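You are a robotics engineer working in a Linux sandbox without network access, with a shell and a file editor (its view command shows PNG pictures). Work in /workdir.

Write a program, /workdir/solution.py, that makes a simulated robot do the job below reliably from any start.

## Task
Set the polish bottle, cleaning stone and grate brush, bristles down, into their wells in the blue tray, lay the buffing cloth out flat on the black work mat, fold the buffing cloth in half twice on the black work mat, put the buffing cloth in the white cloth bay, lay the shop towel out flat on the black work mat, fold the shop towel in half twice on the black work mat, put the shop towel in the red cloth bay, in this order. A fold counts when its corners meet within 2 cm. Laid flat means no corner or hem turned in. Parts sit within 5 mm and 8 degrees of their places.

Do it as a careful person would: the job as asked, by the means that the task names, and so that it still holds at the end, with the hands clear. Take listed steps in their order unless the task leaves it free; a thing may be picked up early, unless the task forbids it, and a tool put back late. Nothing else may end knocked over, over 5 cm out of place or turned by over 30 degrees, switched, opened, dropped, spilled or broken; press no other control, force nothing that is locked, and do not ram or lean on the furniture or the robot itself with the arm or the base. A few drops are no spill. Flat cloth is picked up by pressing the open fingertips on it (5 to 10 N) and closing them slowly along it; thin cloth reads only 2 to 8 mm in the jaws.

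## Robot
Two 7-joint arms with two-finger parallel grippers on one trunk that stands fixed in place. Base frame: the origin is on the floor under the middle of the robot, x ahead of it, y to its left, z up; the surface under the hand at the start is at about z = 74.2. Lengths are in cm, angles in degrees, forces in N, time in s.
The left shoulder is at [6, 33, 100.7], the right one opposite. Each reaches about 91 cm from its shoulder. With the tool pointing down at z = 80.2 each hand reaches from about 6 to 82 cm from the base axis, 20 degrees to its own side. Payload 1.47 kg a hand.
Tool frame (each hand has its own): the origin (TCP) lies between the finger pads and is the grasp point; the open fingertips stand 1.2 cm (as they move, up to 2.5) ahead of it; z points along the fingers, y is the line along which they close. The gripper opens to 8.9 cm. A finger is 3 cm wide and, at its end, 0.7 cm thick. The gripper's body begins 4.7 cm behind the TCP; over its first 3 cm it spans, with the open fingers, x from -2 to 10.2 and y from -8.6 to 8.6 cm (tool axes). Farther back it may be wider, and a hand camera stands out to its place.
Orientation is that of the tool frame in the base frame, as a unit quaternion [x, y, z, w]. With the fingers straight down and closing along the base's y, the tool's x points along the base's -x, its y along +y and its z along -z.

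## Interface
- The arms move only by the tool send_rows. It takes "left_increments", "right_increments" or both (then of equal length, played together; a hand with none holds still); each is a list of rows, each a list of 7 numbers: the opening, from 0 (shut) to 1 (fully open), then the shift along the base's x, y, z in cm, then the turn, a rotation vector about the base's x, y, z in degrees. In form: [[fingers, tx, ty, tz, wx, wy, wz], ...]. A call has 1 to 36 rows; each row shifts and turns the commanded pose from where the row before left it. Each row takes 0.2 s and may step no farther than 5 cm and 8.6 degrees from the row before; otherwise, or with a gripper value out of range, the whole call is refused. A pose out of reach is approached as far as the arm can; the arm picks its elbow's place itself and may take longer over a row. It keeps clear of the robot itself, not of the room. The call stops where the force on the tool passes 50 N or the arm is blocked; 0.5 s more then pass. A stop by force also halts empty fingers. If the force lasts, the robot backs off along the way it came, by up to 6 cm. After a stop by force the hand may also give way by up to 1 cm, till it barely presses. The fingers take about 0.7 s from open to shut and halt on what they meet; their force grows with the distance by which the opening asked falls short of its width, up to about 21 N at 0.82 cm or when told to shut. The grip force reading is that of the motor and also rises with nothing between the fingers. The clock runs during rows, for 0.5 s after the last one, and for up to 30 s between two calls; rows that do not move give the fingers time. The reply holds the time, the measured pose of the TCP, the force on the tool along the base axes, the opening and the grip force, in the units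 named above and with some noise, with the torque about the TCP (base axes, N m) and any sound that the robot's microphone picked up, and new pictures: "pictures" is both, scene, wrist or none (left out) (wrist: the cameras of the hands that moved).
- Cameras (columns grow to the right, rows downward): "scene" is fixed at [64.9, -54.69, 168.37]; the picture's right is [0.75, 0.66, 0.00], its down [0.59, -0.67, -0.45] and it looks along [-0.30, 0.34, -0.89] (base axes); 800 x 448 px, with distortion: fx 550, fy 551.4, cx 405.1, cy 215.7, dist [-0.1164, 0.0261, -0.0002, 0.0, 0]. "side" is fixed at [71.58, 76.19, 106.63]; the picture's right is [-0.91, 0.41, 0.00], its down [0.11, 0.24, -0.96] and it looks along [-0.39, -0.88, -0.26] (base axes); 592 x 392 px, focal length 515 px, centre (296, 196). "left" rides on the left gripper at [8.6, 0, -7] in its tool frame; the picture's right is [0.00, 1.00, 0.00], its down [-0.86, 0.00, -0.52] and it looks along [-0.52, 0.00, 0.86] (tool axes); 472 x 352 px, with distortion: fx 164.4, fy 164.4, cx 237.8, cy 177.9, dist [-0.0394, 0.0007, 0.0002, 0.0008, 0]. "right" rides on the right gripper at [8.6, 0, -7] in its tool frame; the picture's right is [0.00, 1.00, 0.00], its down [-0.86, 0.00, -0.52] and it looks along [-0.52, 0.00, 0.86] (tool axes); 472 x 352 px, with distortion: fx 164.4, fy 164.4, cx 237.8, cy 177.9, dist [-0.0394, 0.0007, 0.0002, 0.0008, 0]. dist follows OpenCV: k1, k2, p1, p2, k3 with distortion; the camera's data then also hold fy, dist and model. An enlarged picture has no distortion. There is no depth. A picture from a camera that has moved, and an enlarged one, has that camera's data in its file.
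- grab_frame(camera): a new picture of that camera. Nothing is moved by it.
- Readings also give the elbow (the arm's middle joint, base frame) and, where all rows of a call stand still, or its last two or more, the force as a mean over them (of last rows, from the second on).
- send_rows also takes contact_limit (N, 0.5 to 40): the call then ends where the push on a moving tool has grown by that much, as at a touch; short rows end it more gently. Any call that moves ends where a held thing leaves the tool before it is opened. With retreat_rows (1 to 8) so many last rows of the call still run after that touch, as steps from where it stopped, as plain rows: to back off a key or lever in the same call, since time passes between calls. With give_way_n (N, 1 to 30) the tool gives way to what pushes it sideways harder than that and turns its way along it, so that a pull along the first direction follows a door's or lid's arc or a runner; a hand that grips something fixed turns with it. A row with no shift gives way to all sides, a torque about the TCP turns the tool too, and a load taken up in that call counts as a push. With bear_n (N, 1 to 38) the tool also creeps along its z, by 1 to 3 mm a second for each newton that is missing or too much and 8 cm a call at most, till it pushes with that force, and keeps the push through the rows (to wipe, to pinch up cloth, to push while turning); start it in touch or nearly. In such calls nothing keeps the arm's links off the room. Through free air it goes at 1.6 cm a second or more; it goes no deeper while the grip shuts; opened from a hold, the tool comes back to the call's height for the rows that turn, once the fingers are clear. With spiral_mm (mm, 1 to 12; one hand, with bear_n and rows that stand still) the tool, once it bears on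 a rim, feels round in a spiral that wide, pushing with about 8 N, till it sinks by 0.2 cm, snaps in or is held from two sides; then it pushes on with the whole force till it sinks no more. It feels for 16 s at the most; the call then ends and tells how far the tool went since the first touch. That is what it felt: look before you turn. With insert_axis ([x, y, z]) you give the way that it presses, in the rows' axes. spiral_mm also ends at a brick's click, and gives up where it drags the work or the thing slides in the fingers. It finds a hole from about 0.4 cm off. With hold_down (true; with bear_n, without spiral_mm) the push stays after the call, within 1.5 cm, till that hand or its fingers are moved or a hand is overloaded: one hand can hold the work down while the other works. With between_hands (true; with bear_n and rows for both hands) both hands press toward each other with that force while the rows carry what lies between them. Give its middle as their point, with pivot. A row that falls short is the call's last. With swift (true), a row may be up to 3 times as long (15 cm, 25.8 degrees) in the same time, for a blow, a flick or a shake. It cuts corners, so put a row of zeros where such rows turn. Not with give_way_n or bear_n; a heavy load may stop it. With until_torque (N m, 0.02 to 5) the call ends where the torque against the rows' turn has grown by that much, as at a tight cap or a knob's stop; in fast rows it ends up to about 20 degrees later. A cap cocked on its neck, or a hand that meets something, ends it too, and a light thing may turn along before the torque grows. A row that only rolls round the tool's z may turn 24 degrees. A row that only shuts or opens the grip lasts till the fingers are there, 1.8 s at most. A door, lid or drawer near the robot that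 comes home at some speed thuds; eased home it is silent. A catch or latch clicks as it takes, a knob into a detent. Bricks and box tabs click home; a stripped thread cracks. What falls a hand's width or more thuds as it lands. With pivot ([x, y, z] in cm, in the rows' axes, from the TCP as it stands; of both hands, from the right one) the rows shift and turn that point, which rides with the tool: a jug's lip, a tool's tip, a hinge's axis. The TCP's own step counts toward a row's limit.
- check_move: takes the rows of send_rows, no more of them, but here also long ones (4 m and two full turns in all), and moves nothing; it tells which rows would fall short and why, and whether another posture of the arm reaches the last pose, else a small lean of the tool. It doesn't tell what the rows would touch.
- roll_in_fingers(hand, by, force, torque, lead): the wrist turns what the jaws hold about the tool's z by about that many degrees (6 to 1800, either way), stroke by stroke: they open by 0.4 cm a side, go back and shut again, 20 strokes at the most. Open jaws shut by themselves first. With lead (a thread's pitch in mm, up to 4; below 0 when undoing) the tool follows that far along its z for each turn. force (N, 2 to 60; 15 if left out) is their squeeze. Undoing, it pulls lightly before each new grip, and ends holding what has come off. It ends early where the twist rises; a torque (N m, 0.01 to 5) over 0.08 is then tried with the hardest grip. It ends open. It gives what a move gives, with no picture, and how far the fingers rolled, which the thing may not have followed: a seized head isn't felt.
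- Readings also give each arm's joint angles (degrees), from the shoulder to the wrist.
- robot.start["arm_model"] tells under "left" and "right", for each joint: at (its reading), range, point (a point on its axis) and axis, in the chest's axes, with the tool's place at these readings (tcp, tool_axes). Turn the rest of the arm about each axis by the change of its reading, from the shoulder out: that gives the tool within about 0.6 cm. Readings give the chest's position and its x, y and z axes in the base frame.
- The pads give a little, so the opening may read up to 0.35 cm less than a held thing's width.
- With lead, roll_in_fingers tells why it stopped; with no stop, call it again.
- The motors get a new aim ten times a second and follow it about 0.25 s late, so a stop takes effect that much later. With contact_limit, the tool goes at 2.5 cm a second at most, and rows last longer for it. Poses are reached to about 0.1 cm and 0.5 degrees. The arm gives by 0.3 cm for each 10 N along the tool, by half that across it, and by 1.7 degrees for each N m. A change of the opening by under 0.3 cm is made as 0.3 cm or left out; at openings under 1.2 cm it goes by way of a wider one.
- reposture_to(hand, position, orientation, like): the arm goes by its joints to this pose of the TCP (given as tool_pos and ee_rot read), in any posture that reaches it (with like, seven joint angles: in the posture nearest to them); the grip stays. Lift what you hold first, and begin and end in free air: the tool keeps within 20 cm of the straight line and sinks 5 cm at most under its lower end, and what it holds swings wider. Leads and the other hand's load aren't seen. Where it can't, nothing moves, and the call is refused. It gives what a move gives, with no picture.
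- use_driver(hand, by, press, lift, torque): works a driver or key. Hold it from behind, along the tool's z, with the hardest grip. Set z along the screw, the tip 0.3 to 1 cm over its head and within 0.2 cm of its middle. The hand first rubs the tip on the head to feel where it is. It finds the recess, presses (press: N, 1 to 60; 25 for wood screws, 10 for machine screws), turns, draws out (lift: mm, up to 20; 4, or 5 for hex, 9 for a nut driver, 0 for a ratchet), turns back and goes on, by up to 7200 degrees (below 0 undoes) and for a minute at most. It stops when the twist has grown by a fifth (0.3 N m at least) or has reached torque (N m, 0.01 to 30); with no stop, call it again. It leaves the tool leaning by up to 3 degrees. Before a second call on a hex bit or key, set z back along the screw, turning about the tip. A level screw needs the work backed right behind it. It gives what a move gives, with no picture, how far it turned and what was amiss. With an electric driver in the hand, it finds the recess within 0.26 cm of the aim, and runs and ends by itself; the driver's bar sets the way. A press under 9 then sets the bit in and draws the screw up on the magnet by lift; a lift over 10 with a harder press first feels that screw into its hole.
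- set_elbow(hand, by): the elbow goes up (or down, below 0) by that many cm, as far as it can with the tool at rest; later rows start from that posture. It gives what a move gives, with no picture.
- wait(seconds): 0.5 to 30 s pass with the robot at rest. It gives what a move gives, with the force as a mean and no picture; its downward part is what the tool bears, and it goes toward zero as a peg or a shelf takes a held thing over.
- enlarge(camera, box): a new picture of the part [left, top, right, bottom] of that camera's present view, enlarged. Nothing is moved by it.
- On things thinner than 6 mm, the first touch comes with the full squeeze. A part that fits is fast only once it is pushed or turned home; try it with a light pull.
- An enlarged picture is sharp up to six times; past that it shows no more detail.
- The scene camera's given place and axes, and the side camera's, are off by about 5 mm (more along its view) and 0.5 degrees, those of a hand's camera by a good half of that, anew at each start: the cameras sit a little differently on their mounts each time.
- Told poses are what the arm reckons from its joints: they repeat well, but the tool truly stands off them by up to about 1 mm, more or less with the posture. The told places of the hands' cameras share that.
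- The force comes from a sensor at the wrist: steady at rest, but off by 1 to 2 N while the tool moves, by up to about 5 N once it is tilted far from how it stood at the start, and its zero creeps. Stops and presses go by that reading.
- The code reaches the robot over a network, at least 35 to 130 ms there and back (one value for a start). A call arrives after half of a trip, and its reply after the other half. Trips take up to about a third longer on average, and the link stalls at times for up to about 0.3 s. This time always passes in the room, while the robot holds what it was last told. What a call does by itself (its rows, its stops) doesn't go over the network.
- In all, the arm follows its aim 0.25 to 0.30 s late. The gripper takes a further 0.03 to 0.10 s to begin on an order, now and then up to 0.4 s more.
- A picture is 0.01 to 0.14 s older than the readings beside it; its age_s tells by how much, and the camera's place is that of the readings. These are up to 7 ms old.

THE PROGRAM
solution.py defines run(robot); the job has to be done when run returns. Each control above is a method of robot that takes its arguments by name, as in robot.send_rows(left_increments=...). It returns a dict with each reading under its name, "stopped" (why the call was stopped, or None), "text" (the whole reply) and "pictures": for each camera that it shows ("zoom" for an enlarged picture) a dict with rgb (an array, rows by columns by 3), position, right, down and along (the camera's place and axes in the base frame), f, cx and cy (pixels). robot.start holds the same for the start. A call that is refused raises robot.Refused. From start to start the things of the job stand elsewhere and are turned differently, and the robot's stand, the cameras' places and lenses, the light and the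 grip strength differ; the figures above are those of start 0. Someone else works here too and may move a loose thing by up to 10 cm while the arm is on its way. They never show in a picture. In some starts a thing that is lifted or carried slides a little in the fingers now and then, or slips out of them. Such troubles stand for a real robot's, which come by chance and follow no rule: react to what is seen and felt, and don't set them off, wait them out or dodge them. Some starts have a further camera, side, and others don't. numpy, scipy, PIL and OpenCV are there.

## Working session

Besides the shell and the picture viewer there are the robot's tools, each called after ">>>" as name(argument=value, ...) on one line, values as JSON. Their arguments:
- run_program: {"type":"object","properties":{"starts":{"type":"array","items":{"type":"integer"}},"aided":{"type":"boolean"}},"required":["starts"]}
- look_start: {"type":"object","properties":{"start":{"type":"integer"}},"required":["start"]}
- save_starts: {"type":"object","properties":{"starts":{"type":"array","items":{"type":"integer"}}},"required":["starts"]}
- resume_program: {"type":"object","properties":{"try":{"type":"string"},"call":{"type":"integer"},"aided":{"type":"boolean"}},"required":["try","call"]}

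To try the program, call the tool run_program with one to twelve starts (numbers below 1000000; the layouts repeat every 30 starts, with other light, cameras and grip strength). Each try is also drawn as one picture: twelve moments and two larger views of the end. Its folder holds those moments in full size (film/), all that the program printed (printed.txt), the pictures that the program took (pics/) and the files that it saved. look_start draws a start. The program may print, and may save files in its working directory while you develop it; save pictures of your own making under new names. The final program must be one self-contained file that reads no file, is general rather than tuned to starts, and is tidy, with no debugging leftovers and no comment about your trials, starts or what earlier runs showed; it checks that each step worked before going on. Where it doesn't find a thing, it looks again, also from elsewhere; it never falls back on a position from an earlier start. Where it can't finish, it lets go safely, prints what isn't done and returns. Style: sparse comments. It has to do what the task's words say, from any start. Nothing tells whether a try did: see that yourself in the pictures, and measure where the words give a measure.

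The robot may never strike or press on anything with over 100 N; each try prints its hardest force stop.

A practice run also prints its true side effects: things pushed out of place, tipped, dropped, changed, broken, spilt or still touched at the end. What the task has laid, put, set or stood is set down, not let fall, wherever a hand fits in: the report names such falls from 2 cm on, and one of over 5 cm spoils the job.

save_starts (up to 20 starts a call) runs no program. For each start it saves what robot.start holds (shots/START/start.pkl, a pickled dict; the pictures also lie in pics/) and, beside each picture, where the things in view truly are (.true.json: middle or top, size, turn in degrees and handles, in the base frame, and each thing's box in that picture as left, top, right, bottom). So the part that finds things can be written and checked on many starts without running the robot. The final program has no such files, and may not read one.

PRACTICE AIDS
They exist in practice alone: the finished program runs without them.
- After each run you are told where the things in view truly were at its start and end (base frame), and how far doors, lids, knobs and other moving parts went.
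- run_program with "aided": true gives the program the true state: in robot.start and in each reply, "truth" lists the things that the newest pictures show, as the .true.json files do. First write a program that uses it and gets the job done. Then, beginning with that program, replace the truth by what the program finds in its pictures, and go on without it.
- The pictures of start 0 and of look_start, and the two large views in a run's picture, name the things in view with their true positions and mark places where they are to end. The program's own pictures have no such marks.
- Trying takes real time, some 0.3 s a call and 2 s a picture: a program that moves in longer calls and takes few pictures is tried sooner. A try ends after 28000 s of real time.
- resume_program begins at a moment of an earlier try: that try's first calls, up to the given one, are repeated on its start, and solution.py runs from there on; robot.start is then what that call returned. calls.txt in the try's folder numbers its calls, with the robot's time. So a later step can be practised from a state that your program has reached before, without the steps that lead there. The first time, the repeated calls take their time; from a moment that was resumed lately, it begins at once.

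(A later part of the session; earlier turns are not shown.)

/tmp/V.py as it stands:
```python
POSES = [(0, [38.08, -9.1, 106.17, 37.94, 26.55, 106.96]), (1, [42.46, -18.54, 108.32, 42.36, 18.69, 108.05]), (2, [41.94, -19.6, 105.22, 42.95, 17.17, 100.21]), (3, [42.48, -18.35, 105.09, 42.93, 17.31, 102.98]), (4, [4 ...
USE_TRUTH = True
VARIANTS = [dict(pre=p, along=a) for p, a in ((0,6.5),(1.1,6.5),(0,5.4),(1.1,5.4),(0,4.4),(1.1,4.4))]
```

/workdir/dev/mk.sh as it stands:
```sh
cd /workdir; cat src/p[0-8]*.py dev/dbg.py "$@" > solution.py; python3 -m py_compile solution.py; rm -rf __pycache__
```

```bash
cd /workdir; cat src/p6_cloth.py
```

```text
# ---------------------------------------------------------------- handling cloth

INSET = 1.7
# Paths of the hands: distance along the way, height, lean.
TRAIL = ((-12, 101.5, 0), (5.6, 84, 10), (9.6, 79.3, 28), (10.2, 77.1, 35))
FLIP = ((20.8, 83.5, 0), (15.9, 86.5, 0), (9.9, 85, 5), (6, 80.5, 12), (2.3, 78.3, 12))
LIFT_OFF = ((1.5, 81.4, 20), (5, 85.9, 5), (9, 88.9, 0), (10, 93.4, 0), (10, 104, 0))
SLIDE_IN = ((4, 99, 30), (11.5, 95, 30), (10.5, 91, 30), (4, 86.5, 30), (-.5, 82.5, 30), (-6.2, 77.8, 30))
TUNE = dict(pre=0, along=6.5, drift=0)


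class Grip:
    """A pinch at a cloth's edge: the inner finger rests on the cloth, the outer one sweeps the edge toward it."""

    def __init__(self, edge, out, yaw, layers=1, bite=LONG_BITE - .1):
        self.edge, self.out, self.yaw, self.layers, self.bite = edge, out, yaw, layers, bite
        self.widths = np.linspace(bite + 1.3, .7, 10)

    def pose(self, width, lean, inward, height, finger):
        """The station that has the tip of the inner (1) or outer (-1) finger so far inward of the edge, and so high."""
        _, across, along = tool_axes(self.yaw, -self.out * lean).T
        tip = vec(self.edge - self.out * inward, MAT + height)
        place = tip - along * finger_reach(width) + finger * across * np.sign(across[:2] @ self.out) * width / 2
        return dict(to=place, yaw=self.yaw, lean=-self.out * lean, width=width)

    def station(self, width, above=0):
        """The hand leans just enough for the outer finger to reach the mat beside the cloth."""
        drop, steepest = (.11, 2.5) if self.layers == 1 else (.19, 6)
        return self.pose(width, min(np.degrees(drop / (width + .7)), steepest), self.bite, drop - .1 + above, 1)

    def under(self, inward, width, above=0):
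        return self.pose(width, 35, inward, .45 + above, -1)

    def sweep(self):
        stations = [self.station(width) for width in self.widths]
        return [dict(rows=3)] + [dict(by=(b['to'] - a['to']) * (1, 1, 0), lean=b['lean'], width=b['width']) for a, b in zip(stations, stations[1:])]


class Folder(Bench):
    def __init__(self, robot):
        super().__init__(robot)
        self.last_seen = self.flat = self.weaves = None

    def work_spot(self):
        """Where the middle of a spread cloth is best: on the mat, in easy reach, and away from the bottle."""
        x, y = self.mat.place[:2]
        return vec(np.clip(47, x - 1, x + 1.6), y + 1)

    def see(self, cloth, views, around):
        low = np.maximum(around - 26, self.mat.place[:2] - (23, 50))
        high = np.minimum(around + 26, self.mat.place[:2] + (40, 59))
        return find_sheet(cloth, views, Grid(low, high, .15), MAT + .1)

    def look_over(self, around, height):
        x, y = np.clip(around[0], 40, 56), around[1]
        if y > self.mat.place[1] + 12:
            self.make_way('left')
            goals = {'left': (vec(x, y, height + 8), 270)}
        elif y < self.mat.place[1] - 20:
            goals = {'right': (vec(max(around[0], 34), y + 6, height), -270)}
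        else:
            y = max(y, self.mat.place[1] - 8)
            goals = {'left': (vec(x, y + 12, height), 270), 'right': (vec(x, y - 12, height), -90)}
        self.fly(goals, 92 if len(goals) == 1 else 90)
        return [self.look(hand) for hand in goals]

    def inspect(self, cloth):
        """The cloth's whole outline, sought first where it was last known to be."""
        mat = self.mat.place[:2]
        for around in (self.last_seen, mat + (0, 34), mat, mat + (14, 36), mat + (0, 18), mat - (0, 15)):
            views = []
            for height in (94, 97, 100):
                views = views + self.look_over(around, height)
                sheet = self.see(cloth, views, around)
                if not sheet:
                    break
                around = self.last_seen = sheet.centre
                if sheet.is_whole:
                    return sheet
        raise Trouble(f'the {cloth.name} is not to be found')

    def close_ups(self, corners):
        """For each hand, an enlarged picture from straight above of a corner, given with its ways out."""
        spots, goals = {h: corner - 2 * ways.sum(0) for h, (corner, ways) in corners.items()}, {}
        for h, spot in spots.items():
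            yaw = 270 if h == 'left' else -90 if spot[1] > self.tray.place[1] + 9 else -270
            goals[h] = vec(np.clip(spot[0], 32, 62), spot[1] + 8.6 * toward(yaw)[1], 92), yaw
        self.fly(goals, 90)
        views = {}
        for h, spot in spots.items():
            pixel = np.clip(self.look(h).project(vec(spot, MAT + 1))[0], (62, 46), (410, 306))
            box = [int(v) for v in vec(pixel - (62, 46), pixel + (62, 46))]
            views[h] = View(self.call_camera('enlarge', h, box=box), self.mounts[h])
            HOOK(self, 'close', h, *corners[h])
        return views

    def learn(self, cloth, sheet):
        """Notes the flat cloth's outline, and its weave by the three corners that will come to lie on top."""
        self.weaves = {}
        for corners in ({'right': FAR_RIGHT, 'left': FAR_LEFT}, {'right': NEAR_RIGHT}):
            views = self.close_ups({h: (sheet.corners[k], sheet.ways_out(k)) for h, k in corners.items()})
            for h, k in corners.items():
                self.weaves[k] = Weave(cloth, views[h], sheet.corners[k], sheet.ways_out(k))
        self.flat = sheet

    def lower_corner(self, sheet, k):
        """Where a near corner of the bottom layer is: as on the flat cloth, unless that has been moved."""
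        return self.flat.corners[k] if norm(self.flat.corners[k] - sheet.corners[k]) < 3 else sheet.corners[k]

    def top_corner(self, cloth, k, view, guess, ways):
        return self.weaves[k].find(view, guess, ways, MAT + .6)

    def aim(self, cloth, sheet, grips_on, play=1.5):
        """Hovers over the grips that grips_on names for an outline, and returns them as seen from there."""
        grips = grips_on(sheet)
        if len(grips) > 1 and norm(grips['left'].edge - grips['right'].edge) < 18:
            raise Trouble('there is no room for both hands on the cloth')
        self.fly({h: (vec(g.station(4)['to'][:2], 86), g.yaw) for h, g in grips.items()}, 86)
        closer = self.see(cloth, sheet.views + [self.look(h) for h in grips], sheet.centre)
        if not closer or max(norm(grips[h].edge - g.edge) for h, g in grips_on(closer).items()) > play:
            raise Trouble('the cloth is not where it was')
        return grips_on(closer)

    def pinch(self, grips):
        self.move({h: [g.station(g.widths[0], above) for above in (4, .8)] for h, g in grips.items()})
        self.move({h: [dict(g.station(g.widths[0], .25), rows=2), dict(rows=1)] for h, g in grips.items()})
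        self.move({h: g.sweep() for h, g in grips.items()}, bear_n=6, may_empty=True)
        self.move({h: [dict(by=-.22 * self.axes(h)[:, 2], rows=2)] for h in grips}, may_empty=True)
        self.shut(list(grips))

    def shut(self, hands):
        """Shuts the jaws hard: on soft cloth they may halt early, and then need a new run at it."""
        loose = hands
        for again in range(4):
            if again:
                self.move({h: [dict(width=self.opening(h) + .4)] for h in loose}, may_empty=True)
            self.move({h: [dict(width=0)] for h in loose}, may_empty=True)
            loose = [h for h in loose if self.now[h + '_gripper_force'] < 11]
            if not loose:
                break

    def check_pinch(self, hands):
        if any(self.opening(h) < .08 or self.width[h] > 0 for h in hands):
            raise Trouble('the cloth is not in the fingers')

    def corner_grip(self, sheet, side, end, yaw):
        """The grip on that side of the outline, at its first (0) or second (1) corner."""
        out = sheet.outs[side]
        place = sheet.corners[(side + end) % 4] + leftward(out) * INSET * (1 - 2 * end)
        return Grip(sheet.edge(place, out), out, yaw + wrap(bearing(out) + 90 - yaw, 180))

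    def far_grips(self, sheet):
        return {'right': self.corner_grip(sheet, 1, 0, -90), 'left': self.corner_grip(sheet, 1, 1, 270)}

    def tighten(self, most):
        """Draws the hem between the hands straight, and returns half their distance."""
        along = unit(self.place('left') - self.place('right'))
        self.move({h: [dict(by=SIDE[h] * along * most / 2, rows=int(most / .25))] for h in HANDS}, contact_limit=2)
        pull = (self.force('right') - self.force('left')) @ along / 2
        self.move({h: [dict(by=-SIDE[h] * along * np.clip((pull - .5) * .04, 0, .3), rows=2)] for h in HANDS})
        self.check_pinch(HANDS)
        return norm(self.place('left') - self.place('right')) / 2

    def carry_hem(self, half, stations, **options):
        """Moves the hem between the hands through stations of its middle, its outward bearing, and a lean along that."""
        paths = {h: [] for h in HANDS}
        for middle, angle, lean in stations:
            for h, yaw in zip(HANDS, (270, -90)):
                place = middle + vec(leftward(toward(angle)), 0) * SIDE[h] * half
                paths[h].append(dict(to=place, yaw=yaw + angle, lean=toward(angle) * lean + reaching_lean(h, place) * (place[2] > 85)))
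        self.move(paths, **options)
        self.check_pinch(HANDS)

    def press(self, strokes, shift=None, layers=1, lean=(0, 0), **options):
        """Shut fingers come down on the cloth along their stations, press on it, and draw it along."""
        paths = {}
        for h, (way, yaw) in strokes.items():
            axes = tool_axes(yaw, lean)
            tip = axes[:, 2] * finger_reach(0) - UP * (np.abs(axes[2, :2]) @ (1.5, .7))
            paths[h] = [dict(to=vec(xy, MAT - .1 + .1 * layers + up) - tip, yaw=yaw, lean=lean, width=0, rows=2) for xy, up in way]
        self.move({h: [dict(path[0], z=80)] + path for h, path in paths.items()}, may_empty=True)
        self.move({h: [dict(rows=2)] + ([dict(by=vec(shift[h], 0), rows=int(2 * norm(shift[h])) + 1)] if shift else []) for h in strokes},
                  bear_n=3, may_empty=True, **options)

    def press_drag(self, strokes, *how):
        self.press(strokes, *how)
        self.move({h: [dict(by=.6 * UP, rows=2), dict(z=80)] for h in strokes}, may_empty=True)

    def slip_off(self, hands):
        self.move({h: [dict(width=1.8, rows=2), dict(by=-3 * self.axes(h)[:, 2], rows=2), dict(z=82, lean=(0, 0))] for h in hands}, may_empty=True)

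    def shortfall(self, sheet):
        return -spare_reach('right', self.far_grips(sheet)['right'].station(4)['to'])

    def fetch(self, sheet):
        """Draws the far hem toward the right hand's reach with a left fingertip, which must not cross the mat's edge."""
        self.make_way('left')
        need, (x, y) = self.shortfall(sheet) + 1.5, self.mat.place[:2]
        spot = sheet.edge(sheet.corners[[NEAR_LEFT, NEAR_RIGHT]].mean(0), sheet.outs[3]) - sheet.outs[3] * 1.1
        shift = vec(max(max(29, x - 20) - spot[0], -need / .6 - CLOTH + sheet.sides[0]), min(y + 19 - sheet.rim[:, 1].min(), 0))
        if shift[0] > -3:
            spot = sheet.corners[FAR_RIGHT] - 2.2 * (sheet.outs[0] + sheet.outs[1])
            aside = np.clip(sheet.corners[FAR_RIGHT][1] - y - 17.5, 0, need / .75)
            shift = -vec(np.clip((need - aside * .75) / .6, 0, max(sheet.sides[0] - 21, 1)), aside)
        self.fly({'left': (vec(spot, 86), 270)}, 86)
        self.press_drag({'left': ([(spot, 0)], 270)}, {'left': shift})
        self.last_seen = sheet.centre + shift * .8

    def spread(self, cloth, sheet):
        """Lifts the cloth by its far corners till it hangs free, and lays it out trailing."""
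        self.pinch(self.aim(cloth, sheet, self.far_grips))
        self.check_pinch(HANDS)
        self.move({h: [dict(by=vec(-sheet.outs[1], 3))] for h in HANDS}, step=2)
        half = self.tighten(3)
        spot = self.last_seen = self.work_spot()
        middle, angle = (self.place('left') + self.place('right')) / 2, bearing(self.place('left') - self.place('right')) - 90
        self.carry_hem(half, [(vec(max(middle[0] - 10, 36), middle[1] - 2, 104), angle, 0), (vec(max(spot[0] - 17, 27.5), spot[1], 104), 0, 0)], step=3)
        self.carry_hem(half, [(vec(spot + (x, 0), z), 0, lean) for x, z, lean in TRAIL], step=2)
        self.slip_off(HANDS)

    def iron(self, sheet):
        """Presses out the arch that the pinch leaves along the far hem, and takes up the slack at the near corners."""
        out = sheet.outs[1]
        for marks in ((.065, .66), (.34, .935)):
            edges = [sheet.edge(sheet.corners[FAR_RIGHT] + leftward(out) * mark * sheet.sides[1], out) for mark in marks]
            self.press_drag({h: ([(edge - out * inward, up) for inward, up in ((.7, 1.6), (1.2, .7), (1.5, .15))], yaw + bearing(out))
                             for h, yaw, edge in zip(('right', 'left'), (-90, 270), edges)})
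        spots = {h: sheet.corners[k] - 2 * (sheet.outs[k] + sheet.outs[k - 1]) for h, k in (('right', NEAR_RIGHT), ('left', NEAR_LEFT))}
        self.press_drag({h: ([(spots[h], .15)], self.yaw(h)) for h in HANDS}, {h: -1.6 * out + .4 * SIDE[h] * leftward(out) for h in HANDS})

    def crimp(self, cloth, sheet):
        """Leaves a slight bend by the near right corner, so that this layer will later rise in the pinch with the one above."""
        grip = self.corner_grip(sheet, 0, 0, 0)
        wide, narrow = (grip.pose(width, 0, LONG_BITE, .1, 1) for width in (2.8, 1.2))
        self.fly({'right': (wide['to'] + 5 * UP, grip.yaw)}, 86)
        if cloth.bite == SHORT_BITE:
            self.pinch({'right': Grip(grip.edge, grip.out, grip.yaw, 1, SHORT_BITE)})
            HOOK(self, 'curl')
        else:
            self.go('right', grip.pose(2.8, 0, LONG_BITE, .8, 1), dict(wide, rows=3))
            self.go('right', dict(rows=3), dict(by=(narrow['to'] - wide['to']) * (1, 1, 0), width=1.2, rows=5), bear_n=6, may_empty=True)
        self.go('right', dict(by=vec(grip.out * .4, 1.5), width=1.8, rows=2), dict(z=84, lean=(0, 0)), may_empty=True)

    def smooth_off(self, ahead, strokes):
        """Lets a turned-over edge go, strokes it open with the trailing fingers by these lengths, and presses it down to these heights."""
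        paths = {}
        for h, (length, height) in strokes.items():
            low = MAT + finger_reach(2.4) + height
            paths[h] = [dict(by=vec(ahead * .8, 0), width=2.4, rows=2),
                        dict(by=vec(ahead * (length - 2.2), 0), z=low + 1, lean=self.lean(h) - ahead * (self.lean(h) @ ahead), rows=3),
                        dict(by=vec(ahead * 1.2, 0), z=low + .4, rows=3), dict(by=vec(ahead * .2, 0), z=low, rows=3), dict(rows=2),
                        dict(by=vec(ahead * .3, 1), rows=2), dict(z=82)]
        self.move(paths, may_empty=True)

    def first_fold(self, cloth, sheet):
        """Far corners onto near corners."""
        self.learn(cloth, sheet)
        self.crimp(cloth, sheet)
        self.pinch(self.aim(cloth, sheet, self.far_grips))
        self.check_pinch(HANDS)
        self.move({h: [dict(by=vec(-sheet.outs[1] * 1.5, 3))] for h in HANDS}, step=2)
        half = self.tighten(1.5)
        out = sheet.outs[3]
        goal = sheet.corners[[NEAR_LEFT, NEAR_RIGHT]].mean(0) - out * .3
        self.last_seen = goal - out * CLOTH / 4
        self.carry_hem(half, [(vec(goal - out * s, z), bearing(-out) + 1.4, lean) for s, z, lean in FLIP], step=2)
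        self.smooth_off(out, {h: (3.5, .15) for h in HANDS})

    def true_up(self, cloth, sheet):
        """Draws the upper layer onto the lower corners if it misses them: by its hem where it falls short, else near the crease."""
        pairs = {'right': (FAR_RIGHT, NEAR_RIGHT), 'left': (FAR_LEFT, NEAR_LEFT)}
        corners = {h: (self.lower_corner(sheet, lower), sheet.ways_out(lower)) for h, (_, lower) in pairs.items()}
        views, strokes, shifts = self.close_ups(corners), {}, {}
        for h, (corner, ways) in corners.items():
            top = self.top_corner(cloth, pairs[h][0], views[h], corner, ways)
            if top is None:
                return False
            miss = top - corner
            spot = top - vec(9.5 if miss @ ways[0] > 0 else 3.5, 3.5) @ ways
            strokes[h], shifts[h] = ([(spot, 1), (spot, .3)], 90 + 180 * SIDE[h]), -miss - unit(miss) * min(norm(miss) / 2, .3)
        if max(map(norm, shifts.values())) < 1.55:
            return False
        self.fly({h: (vec(way[0][0], 84), yaw) for h, (way, yaw) in strokes.items()}, 86)
        self.press_drag(strokes, shifts, 2)
        return True

    def second_fold(self, cloth, sheet):
        """Right end onto left end. The hands lean apart, to have room so close together."""
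        start, goal = (self.lower_corner(sheet, k) for k in (NEAR_RIGHT, NEAR_LEFT))
        out, far, bite = sheet.outs[0], leftward(sheet.outs[0]), cloth.bite
        self.pinch(self.aim(cloth, sheet, lambda s: {'right': Grip(s.edge(start + far * INSET, out), out, bearing(far), 2, bite)}))
        HOOK(self, 'right')
        inset = (self.place('right')[:2] - start) @ far
        if not .18 < self.opening('right') < .75 or self.shows(cloth, [start + far * a - out * b for a in (.8, 1.4, 2, 2.6) for b in (.3, .7, 1.1, 1.5)]):
            raise Trouble('the two layers are not both in the fingers')
        self.go('right', dict(by=vec(-far * .65, 0), z=77.3, lean=far * 15, rows=3))
        place = sheet.corners[FAR_RIGHT] - far * 1.8
        self.pinch(self.aim(cloth, sheet, lambda s: {'left': Grip(s.edge(place, out), out, bearing(far) + 180, 2, LONG_BITE)}, 4))
        HOOK(self, 'left')
        self.check_pinch(HANDS)
        leans, short = {'left': -14, 'right': 12}, {'left': 0, 'right': LONG_BITE - bite}
        self.move({h: [dict(by=vec(-out + far * (.6 if h == 'left' else .1), 3), lean=far * leans[h])] for h in HANDS}, step=2)
        paths, ahead = {}, sheet.outs[2]
        across = -leftward(ahead)
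        for h in HANDS:
            line = goal + across * (inset + .4 - short['right'] * .5 + (self.place(h) - self.place('right'))[:2] @ far)
            paths[h] = [dict(to=vec(line - ahead * (s + short[h] * (s - CLOTH / 2) / 18), z), yaw=bearing(across) + 180 * (h == 'left'),
                             lean=across * leans[h] - ahead * lean) for s, z, lean in FLIP]
        self.last_seen = sheet.centre + ahead * CLOTH / 4
        self.move(paths, step=2)
        self.check_pinch(HANDS)
        self.smooth_off(ahead, {'left': (3.9, 1.2), 'right': (bite + .5, .45)})
        self.move({h: [dict(by=vec(-far * leans[h] / 3, 4), lean=(0, 0))] for h in HANDS})
        if bite == LONG_BITE:
            self.park('left')
            HOOK(self, 'untouched')
            low = MAT + finger_reach(0) + .8
            self.go('right', *[dict(to=vec(goal + across * INSET - ahead * s, low + up), width=0, rows=rows)
                               for s, up, rows in ((6, 4, 1), (6, .2, 3), (5, 0, 2), (1.5, 0, 6), (.8, .8, 2), (.8, 4, 1))], may_empty=True)

    def shows(self, cloth, spots):
        """Whether the right hand's camera sees the cloth on some of these spots of the mat."""
        view = View(self.call_camera('grab_frame', 'right'), self.mounts['right'])
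        uv, seen = view.project(layers((spots, MAT + .1)))
        share = colour(cloth.tint, view.sample(uv[None]))[0] * seen
        log('RESULT   behind', share.sum(), seen.sum())
        return share.sum() > 3

    def scoop(self, grip):
        """One finger slides under the edge, the other closes on it from above."""
        for depth, width in ((1.5, 4.5), (2.1, 3.5), (1, 4)):
            self.go('right', dict(grip.under(depth, width), rows=6), dict(rows=1),
                    *[grip.under(*stage) for stage in np.linspace((depth, width), (depth + .3, 1.3), 9)], dict(rows=1), may_empty=True)
            self.go('right', dict(grip.under(depth + .3, .4), width=0), may_empty=True)
            if self.now['right_gripper_force'] < 11:
                self.shut(['right'])
            HOOK(self, 'closed')
            if self.opening('right') < .7:
                break
        self.check_pinch(['right'])

    def put_away(self, cloth, sheet):
        """Lifts the packet by its last crease, and draws it in over the bay's outer wall so that it lies down in one piece."""
        self.park('left')
        out, side = sheet.outs[0], np.sign(cloth.bay[0])
        place = sheet.corners[NEAR_LEFT] + leftward(out) * TUNE['along'] + out * 13
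        grip = self.aim(cloth, sheet, lambda s: {'right': Grip(s.edge(place, out), out, bearing(out) - 90 * side)})['right']
        self.go('right', grip.under(-1, 4.5, 5), grip.under(-.8, 4.5, .6), dict(grip.under(-.6, 4.5), rows=3))
        pin = sheet.edge(place, -out) + out * (3.9 + TUNE['pre'])
        self.fly({'left': (vec(pin - out * 5, 86), bearing(out) + 360)}, 88)
        self.press({'left': ([(pin, 1.2), (pin, .3)], bearing(out) + 360)}, {'left': -out * TUNE['pre']}, 4, out * 12, hold_down=True)
        HOOK(self, 'pinned')
        self.scoop(grip)
        self.go('left', dict(by=.6 * UP, rows=2), dict(by=vec(-out, 3)), dict(by=vec(-out * 14, 12), lean=(0, 0)), may_empty=True)
        HOOK(self, 'scooped')
        self.park('left')
        here = self.place('right')[:2]
        self.go('right', *[dict(to=vec(here - out * back, z), lean=-out * lean) for back, z, lean in LIFT_OFF], step=2)
        self.go('right', dict(yaw=min(self.yaw('right'), -130)))
        self.raise_elbow('right')
        outward, hem = self.tray.axes[:2, :2].T * side
        bay = self.in_tray(cloth.bay)[:2] + hem * (6.5 - TUNE['along'])
        self.go('right', dict(to=vec(max(bay[0], 40), bay[1], 104), yaw=bearing(self.tray.axes[:, 0]) - 270), step=3)
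        self.raise_elbow('right', 8)
        HOOK(self, 'over')
        self.last_seen = bay
        tilt = side * toward(np.clip(bearing(bay - SHOULDER['right']), -4, 4))
        self.go('right', *[dict(to=vec(bay + outward * s + hem * TUNE['drift'] * np.clip((-s - 3) / 7, -1, 1), z), lean=tilt * lean) for s, z, lean in SLIDE_IN], step=1.5)
        self.check_pinch(['right'])
        self.go('right', dict(by=vec(-outward * .4, .3), width=2.4, rows=2), dict(by=vec(-outward, 2), rows=3), dict(by=3 * UP), dict(z=92, lean=(0, 0)), may_empty=True)

    def square_up(self, cloth, corner, ways):
        """Draws the packet's top layer onto this corner of the bottom one; tells whether it had to."""
        top = self.top_corner(cloth, NEAR_RIGHT, self.close_ups({'right': (corner, ways)})['right'], corner, ways)
        if top is None:
            return False
        miss = top - corner + vec(.3, .35) @ ways
        if norm(miss) < .7:
            return False
        shift = -miss * 1.1 - unit(miss) * .3
        spot = top - np.where(ways @ shift < -.4, 5.5, 2.6) @ ways
        yaw = wrist_yaw('right', spot, bearing(ways[0]), 180, -270)
        self.fly({'right': (vec(max(spot[0], 30), spot[1], 90), yaw)}, 90)
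        self.press_drag({'right': ([(spot, 1.2), (spot, .3)], yaw)}, {'right': shift}, 4, (-15 * (spot[0] < 32), 0))
        self.go('right', dict(to=vec(max(spot[0], 32), spot[1], 90), lean=(0, 0)))
        return True

    def lay_down(self):
        """Lowers whatever cloth the hands hold onto the mat, and lifts them clear."""
        holding = [h for h in HANDS if self.width[h] < .1 and self.opening(h) > .08]
        try:
            if holding and min(self.place(h)[2] for h in holding) > 81:
                shift = self.work_spot() - np.mean([self.place(h)[:2] for h in holding], 0)
                if norm(shift) > 20:
                    self.move({h: [dict(z=104, lean=(0, 0)), dict(by=vec(shift - (6, 0), 0))] for h in holding}, step=3)
                    shift = vec(12, 0)
                self.move({h: [dict(by=vec(shift * .8, 0), z=78.5)] for h in holding}, step=2)
                self.last_seen = self.work_spot()
            low = [h for h in HANDS if self.place(h)[2] < 82]
            if low:
                self.slip_off(low)
        except Trouble as trouble:
            print(f'While letting go: {trouble}')
            self.back_off()

    def overhang(self, sheet, pose, size):
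        return (np.abs((sheet.rim - pose.place[:2]) @ pose.axes[:2, :2]) - size / 2).max()

    def lay_flat_or_fold(self, cloth, sheet, tries):
        on_mat = self.overhang(sheet, self.mat, 2 * MAT_RIM[0]) < .5 and self.shortfall(sheet) < 0
        if on_mat and sheet.measures(CLOTH, CLOTH, .75) and sheet.area > 712:
            STEP(self, cloth, 'flat', sheet)
            self.first_fold(cloth, sheet)
        elif on_mat and sheet.measures(CLOTH, CLOTH, 3.2) and tries['iron'] < 2 * tries['spread']:
            tries['iron'] += 1
            self.iron(sheet)
        elif self.shortfall(sheet) > -.7:
            self.fetch(sheet)
        else:
            tries['spread'] += 1
            self.flat = None
            self.spread(cloth, sheet)

    def pack(self, cloth):
        """Takes the cloth from wherever it lies into its bay; each step is chosen by the outline that the last one left."""
        self.last_seen, self.flat = self.mat.place[:2] + cloth.bay * (1.4, 0) + (3, 36), None
        bay, tries = Pose(self.in_tray(cloth.bay), self.tray.axes), Counter()
        for _ in range(24):
            try:
                sheet = self.inspect(cloth)
                if norm(sheet.centre - bay.place[:2]) < 8:
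                    STEP(self, cloth, 'bay', sheet)
                    ways = self.tray.axes[:2, 1::-1].T * np.sign(cloth.bay[0])
                    corner = sheet.corners[(sheet.corners @ ways.sum(0)).argmax()]
                    for _ in range(3):
                        if not self.square_up(cloth, corner, ways):
                            break
                        STEP(self, cloth, 'square', None)
                    return
                elif self.flat and sheet.area < 290:
                    STEP(self, cloth, 'fold2', sheet)
                    self.park('left')
                    self.close_ups({'right': (self.lower_corner(sheet, NEAR_LEFT), sheet.ways_out(NEAR_LEFT))})
                    self.put_away(cloth, sheet)
                elif self.flat and sheet.measures(CLOTH / 2 + .3, CLOTH + .2, 3):
                    STEP(self, cloth, 'fold1', sheet)
                    tries['true up'] += 1
                    if tries['true up'] > 4 or not self.true_up(cloth, sheet):
                        self.second_fold(cloth, sheet)
                else:
                    self.lay_flat_or_fold(cloth, sheet, tries)
            except Trouble as trouble:
                print(f'{cloth.name}: {trouble}')
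                tries['trouble'] += 1
                self.lay_down()
                if tries['trouble'] > 5:
                    break
        raise Trouble(f'the {cloth.name} is not folded in its bay')
```

```bash
cd /workdir; cat src/p2_things.py src/p5_sheets.py; cat dev/r7.py; cat dev/mv.sh; ls src dev
```

```text
class Part:
    """A part's own frame lies in its middle, x along its length, z up when it stands as it should."""

    def __init__(self, name, size, well, model, tint, grip_height):
        self.name, self.size, self.well, self.model = name, vec(size), vec(well), model
        self.tint, self.grip_height = tint, grip_height

    def resting(self, xy, angle, lie, floor=MAT):
        axes = turn(0, 0, angle) @ turn(LIES[lie])
        return Pose(vec(xy, floor + np.abs(axes[2]) @ self.size / 2), axes)


LIES = {'upright': (0, 0, 0), 'side': (90, 0, 0), 'end': (0, 90, 0), 'back': (180, 0, 0)}
BOTTLE = Part('polish bottle', (3.8, 3.8, 11.9), (-12.78, 9.58), Model([
    layers((circle(1.15), 4.25), (circle(1.15), 5.95)),
    layers((circle(1.75), -5.95), (circle(1.9), -5.7), (circle(1.9), 2.7), (circle(1.7), 3.5), (circle(1.1), 4.2))]), 'blue', 7.6)
STONE = Part('cleaning stone', (7.1, 3.1, 4.2), (-4.08, 9.58), Model(faces=box_faces(7.05, 3.05, 4.2)), 'grey', 4.2)
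BRUSH = Part('grate brush', (14.1, 2.9, 3.8), (9.42, 9.58), Model([
    layers((rectangle(14.1, 2.2), -.3), (rectangle(14.1, 2.9), .1), (rectangle(14.1, 2.9), 1.5), (rectangle(14.1, 2.2), 1.9))]), 'tan', 4.2)
PARTS = (BOTTLE, STONE, BRUSH)
WELL_RIMS = [circle(1.97, BOTTLE.well, 24), rectangle(7.27, 3.3, STONE.well), rectangle(14.3, 3.1, BRUSH.well)]
WELLS = Model(rings=[layers((rim, 0)) for rim in WELL_RIMS])
TRAY_RIM = rectangle(36.4, 25.2)
TRAY_HULL = layers((TRAY_RIM, TABLE - STRIP), (TRAY_RIM, 0), (rectangle(36.4, 18.8, (0, -3.2)), TRAY_TOP - STRIP))
MAT_RIM = rectangle(36, 33.6)
WORK_MAT = Model(rings=[layers((MAT_RIM, 0))], spacing=1)
WHITE_BAY, RED_BAY, BAY_SIZE = vec(-9, -3.2), vec(9, -3.2), vec(17.6, 18)


def figures(part):
    """For each way a part can lie: its height above the floor, edges and colours as seen from above, and the turns to try."""
    half, whole = np.arange(0, 180, 7.5), np.arange(0, 360, 7.5)
    if part is BOTTLE:
        cap = rectangle(1.3, 1.6, (5.1, 0))
        return {'upright': (11.9, [circle(1.15, sides=6)], [(circle(.8), 'blue')], [0]),
                'end': (2.2, [rectangle(9.6, 3.9, (-1.15, 0))], [(cap, 'blue'), (rectangle(1, 1.6, (3.1, 0)), 'white')], whole)}
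    if part is STONE:
        return {lie: (z, [rectangle(a, b)], [(rectangle(a - 1.4, b - 1.4), 'grey')], half)
                for lie, (a, b, z) in {'upright': (7.1, 3.1, 4.2), 'side': (7.1, 4.2, 3.1), 'end': (4.2, 3.1, 7.1)}.items()}
    block = rectangle(14.1, 2.2, (0, -.8))
    return {'upright': (3.6, [rectangle(14.1, 2.9)], [(rectangle(13, 2), 'tan')], half),
            'side': (2.6, [block], [(rectangle(13, 1.4, (0, -.8)), 'tan')], whole),
            'back': (2, [rectangle(14.1, 2.9)], [(rectangle(13, 2.9), 'tan')], half),
            'end': (14.1, [rectangle(2.2, 2.9, (.8, 0))], [(rectangle(1.6, 2.2, (.8, 0)), 'tan')], whole)}




# ---------------------------------------------------------------- cloths as seen

CLOTH = 27.8
NEAR_RIGHT, FAR_RIGHT, FAR_LEFT, NEAR_LEFT = range(4)
LONG_BITE, SHORT_BITE = 3.4, 1.7


class Cloth:
    """Two layers are pinched with a long bite where the edge lies flat, with a short one where it curls up."""

    def __init__(self, name, tint, bay, bite):
        self.name, self.tint, self.bay, self.bite = name, tint, bay, bite


CLOTHS = (Cloth('buffing cloth', 'yellow', WHITE_BAY, LONG_BITE), Cloth('shop towel', 'green', RED_BAY, SHORT_BITE))


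def leftward(v):
    return vec(-v[1], v[0])


class Sheet:
    """A cloth's outline from above. Side k runs counter-clockwise from corner k to the next."""

    def __init__(self, rim, views, is_whole):
        self.rim, self.views, self.is_whole = rim, views, is_whole
        self.area = cv2.contourArea(np.float32(rim))
        box = cv2.boxPoints(cv2.minAreaRect(np.float32(rim)))
        self.centre = vec(box.mean(0))
        tips = sorted(box, key=lambda p: (bearing(p - self.centre) + 180) % 360)
        for k in list(range(4)) * 3:
            tips[k] = rim[(rim @ leftward(tips[k - 1] - tips[(k + 1) % 4])).argmax()]
        self.tips = np.roll(tips, -np.argmin(np.sum(tips, 1)), 0)
        self.outs = np.array([-leftward(unit(self.tips[(k + 1) % 4] - self.tips[k])) for k in range(4)])
        self.corners = np.array([self.full_corner(k) for k in range(4)])
        self.sides = np.linalg.norm(np.roll(self.corners, -1, 0) - self.corners, axis=1)
        self.gaps = np.array([np.linalg.norm(rim - corner, axis=1).min() for corner in self.corners])

    def full_corner(self, k):
        """Where the corner would be if none of it were turned in."""
        near, outs = self.rim[np.linalg.norm(self.rim - self.tips[k], axis=1) < 5], self.outs[[k - 1, k]]
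        return np.linalg.lstsq(outs, (near @ outs.T).max(0), rcond=.05)[0]

    def edge(self, place, out):
        """The outermost point of the cloth in front of a finger at this place."""
        ahead = self.rim[np.abs((self.rim - place) @ leftward(out)) < 1.2]
        return place + out * ((ahead - place) @ out).max() if len(ahead) else place

    def ways_out(self, k):
        """The outward directions at corner k: across the near or far hem, and across the right or left one."""
        return self.outs[[(3, 0), (1, 0), (1, 2), (3, 2)][k], ]

    def measures(self, depth, width, play):
        """Whether it is a rectangle so deep, away from the robot, and so wide."""
        return np.abs(self.sides - (depth, width, depth, width)).max() < play and self.gaps.max() < play + .3


def find_sheet(cloth, views, grid, z):
    shown, weights = np.zeros(grid.shape), np.zeros(grid.shape)
    for view in views:
        rgb, seen = view.plan(grid, z)
        weight = seen / (((grid.xy - view.place[:2]) ** 2).sum(-1) + (view.place[2] - z) ** 2) ** 3
        shown, weights = shown + weight * colour(cloth.tint, rgb), weights + weight
    mask = cv2.morphologyEx(np.uint8(shown > .6 * weights), cv2.MORPH_CLOSE, np.ones((5, 5)))
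    contours = cv2.findContours(mask, cv2.RETR_EXTERNAL, cv2.CHAIN_APPROX_NONE)[0]
    rim = max(contours, key=cv2.contourArea, default=None)
    if rim is None or cv2.contourArea(rim) * grid.cell ** 2 < 20:
        return None
    columns, rows = rim[:, 0].T
    is_whole = cv2.erode(np.uint8(weights > 0), np.ones((5, 5)))[rows, columns].all()
    return Sheet(grid.xy[rows, columns], views, is_whole)


class Weave:
    """The mottle of the cloth beside one corner, by which that corner is known again when it lies on other layers."""
    CELL, INNER, OUTER = .05, -4.3, -.3

    def __init__(self, cloth, view, corner, ways):
        self.cloth = cloth
        self.sample = self.mottle(view, corner, ways, MAT + .1, self.INNER, self.OUTER)

    def mottle(self, view, corner, ways, z, inner, outer):
        steps = Grid((inner, inner), (outer, outer), self.CELL)
        uv, seen = view.project(np.dstack([corner + steps.xy @ ways, np.full(steps.shape, z)]))
        rgb = view.sample(uv)
        light, is_cloth = np.log(rgb.mean(-1)), seen & (colour(self.cloth.tint, rgb) > .8)
        grain = cv2.GaussianBlur(light, (0, 0), 1) - cv2.GaussianBlur(light, (0, 0), 4)
        power = cv2.GaussianBlur(grain ** 2, (0, 0), 3)
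        usual = np.median(power[is_cloth]) if is_cloth.any() else 1
        return np.float32(grain * is_cloth * np.sqrt(usual) / (power + usual))

    def find(self, view, guess, ways, z):
        """The corner's place near the guess, or None."""
        scene, size = self.mottle(view, guess, ways, z, -9, 3), len(self.sample)
        middle, found = np.full(2, (size - 1) / 2), []
        for angle in np.arange(-21, 22, 3.5):
            for shear in (-.06, 0, .06):
                warp = turn(0, 0, angle)[:2, :2] @ [[1, shear], [shear, 1]]
                sample = cv2.warpAffine(self.sample, np.c_[warp, middle - warp @ middle], (size, size))
                match = cv2.matchTemplate(scene, sample, cv2.TM_CCORR) / ((sample ** 2).sum() + 1e-6)
                cell = np.unravel_index(match.argmax(), match.shape) + middle + (warp @ (middle + 1 - self.OUTER / self.CELL))[::-1]
                found.append((match.max(), guess + (cell * self.CELL - 9) @ ways))
        score, place = max(found, key=lambda f: f[0])
        self.score = score, max([s for s, p in found if norm(p - place) > 1.2], default=0)
        return place if score > 1.3 * self.score[1] else None
trace(Folder, 'crimp', 'true_up', 'square_up', 'lay_down', 'iron', 'learn', 'scoop')
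CL = [0]; STAGE = ['']
J = lambda a: str(np.round(a, 1).tolist()).replace(' ', '')
def line4(cloth):
    c = true(cloth); D = np.linalg.norm(c[:, None] - c, axis=-1); H = np.linalg.norm((c[:, None] - c)[..., :2], axis=-1)
    return f'c0 {J(c[0])} rel {J(c[1:] - c[0])} max {D.max():.1f} xy {H.max():.1f}'
def HOOK(b, what, *a):
    if what == 'close': log('CLOSE2', CL[0].tint, STAGE[0], a[0], CALLS[0], a[1].round(2).tolist(), a[2].round(3).tolist()); return
    if what in ('untouched', 'pinned', 'scooped', 'over'): tr(b); log('RESULT', CL[0].tint, what, '#%d' % CALLS[0], line4(CL[0])); return
    if what in ('right', 'curl', 'closed'): zoom(b, 'right', (170, 130, 302, 230))
    log('RESULT   hook', what, 'op', b.opening('right'), b.opening('left'), 'gf', b.now['right_gripper_force'])
def STEP(b, cloth, what, s):
    CL[0] = cloth; STAGE[0] = what
    if s is None: tr(b)
    c = true(cloth); D = np.linalg.norm(c[:, None] - c, axis=-1)
    if what in ('fold2', 'bay', 'square'): line = line4(cloth)
    elif what == 'fold1': line = f'{J(c[2] - c[1])} {J(c[3] - c[0])} max {max(D[1, 2], D[0, 3]):.1f}'
    else: line = f"open {TRUTH[cloth.name]['lies_open']} top {TRUTH[cloth.name]['top_z']} {J(c)}"
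    log('RESULT', cloth.tint, what, '#%d' % CALLS[0], line)
    if s: log('RESULT   seen', f'area {s.area:.0f} sides {s.sides.round(1)} gaps {s.gaps.round(1)} corners {J(s.corners)}'); state(b)
_top = Folder.top_corner
def top_corner(b, cloth, k, view, guess, ways):
    p = _top(b, cloth, k, view, guess, ways); t = true(cloth)[k + 1, :2]
    log('RESULT   weave', k + 1, 'score', np.round(b.weaves[k].score, 2), 'err', None if p is None else J(ways @ (p - t)), 'guess-c', J(ways @ (guess - true(cloth)[1 if k == 1 else 0, :2])))
    return t if USE_TRUTH else p
Folder.top_corner = top_corner
def run(robot):
    b = Folder(Spy(robot)); BENCH[0] = b; MOST[0] = 7
    v = min(POSES, key=lambda p: norm(vec(p[1]) - vec(robot.start['right_tool_pos'], robot.start['left_tool_pos'])))[0]; TUNE.update(VARIANTS[v % len(VARIANTS)]); log('RESULT variant', VARIANTS[v % len(VARIANTS)])
    try:
        views = b.survey()
        for part in PARTS: b.stow(part, views)
        b.park('right'); b.calibrate_left(); state(b)
        for cloth in CLOTHS: b.pack(cloth)
    except Exception: print(traceback.format_exc()[-100:]); log(traceback.format_exc())
# usage: mv.sh "starts" 'python settings' -> dev build whose variants go by the order of the starts
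cd /workdir; python3 - $1 > /tmp/V.py <<'G'
import sys, pickle
out = []
for i, n in enumerate(sys.argv[1:]):
    s = pickle.load(open(f'/workdir/shots/{n}/start.pkl', 'rb')); out.append((i, list(s['right_tool_pos']) + list(s['left_tool_pos'])))
print('POSES =', out)
G
echo "$2" >> /tmp/V.py; sh dev/mk.sh ${3:-dev/r7.py} /tmp/V.py
dev:
cl.py
cr.py
dbg.py
e1.py
e10.py
e11.py
e12.py
e13.py
e14.py
e15.py
e16.py
e17.py
e18.py
e19.py
e2.py
e20.py
e21.py
e22.py
e23.py
e24.py
e25.py
e26.py
e27.py
e28.py
e29.py
e3.py
e4.py
e5.py
e6.py
e7.py
e8.py
e9.py
ey.py
geo.py
last.sh
lg.sh
lib0.py
lib1.py
mk.sh
mock.py
mont.py
ms.sh
mt.py
mv.sh
ov.py
p5_097.py
p6_092.py
p6_096.py
p6_097.py
p6_hang.py
p6_old.py
pin.sh
pk.py
pv.py
q.sh
r1.py
r2.py
r2.sh
r3.py
r4.py
r5.py
r6.py
r7.py
res.sh
rf.py
rr.sh
rs.sh
show.sh
sl.sh
states.py
summ.py
summ2.py
sv.py
t1.py
t2.py
t3.py
t4.py
t5.py
t6.py
t7.py
tb.py
tw.py
vt.py
wv.py
x1.py
x2.py
x3.py
x4.py
x5.py
x6.py
x7.py
x8.py
x9.py
y1.py
y2.py
y3.py
y4.py
y5.py
y6.py
y7.py
y8.py
y9.py
z1.py
z2.py
z3.py
z4.py
zm.sh
zs.sh
zz.sh

src:
p0_head.py
p1_vision.py
p2_things.py
p3_body.py
p4_parts.py
p5_sheets.py
p6_cloth.py
```

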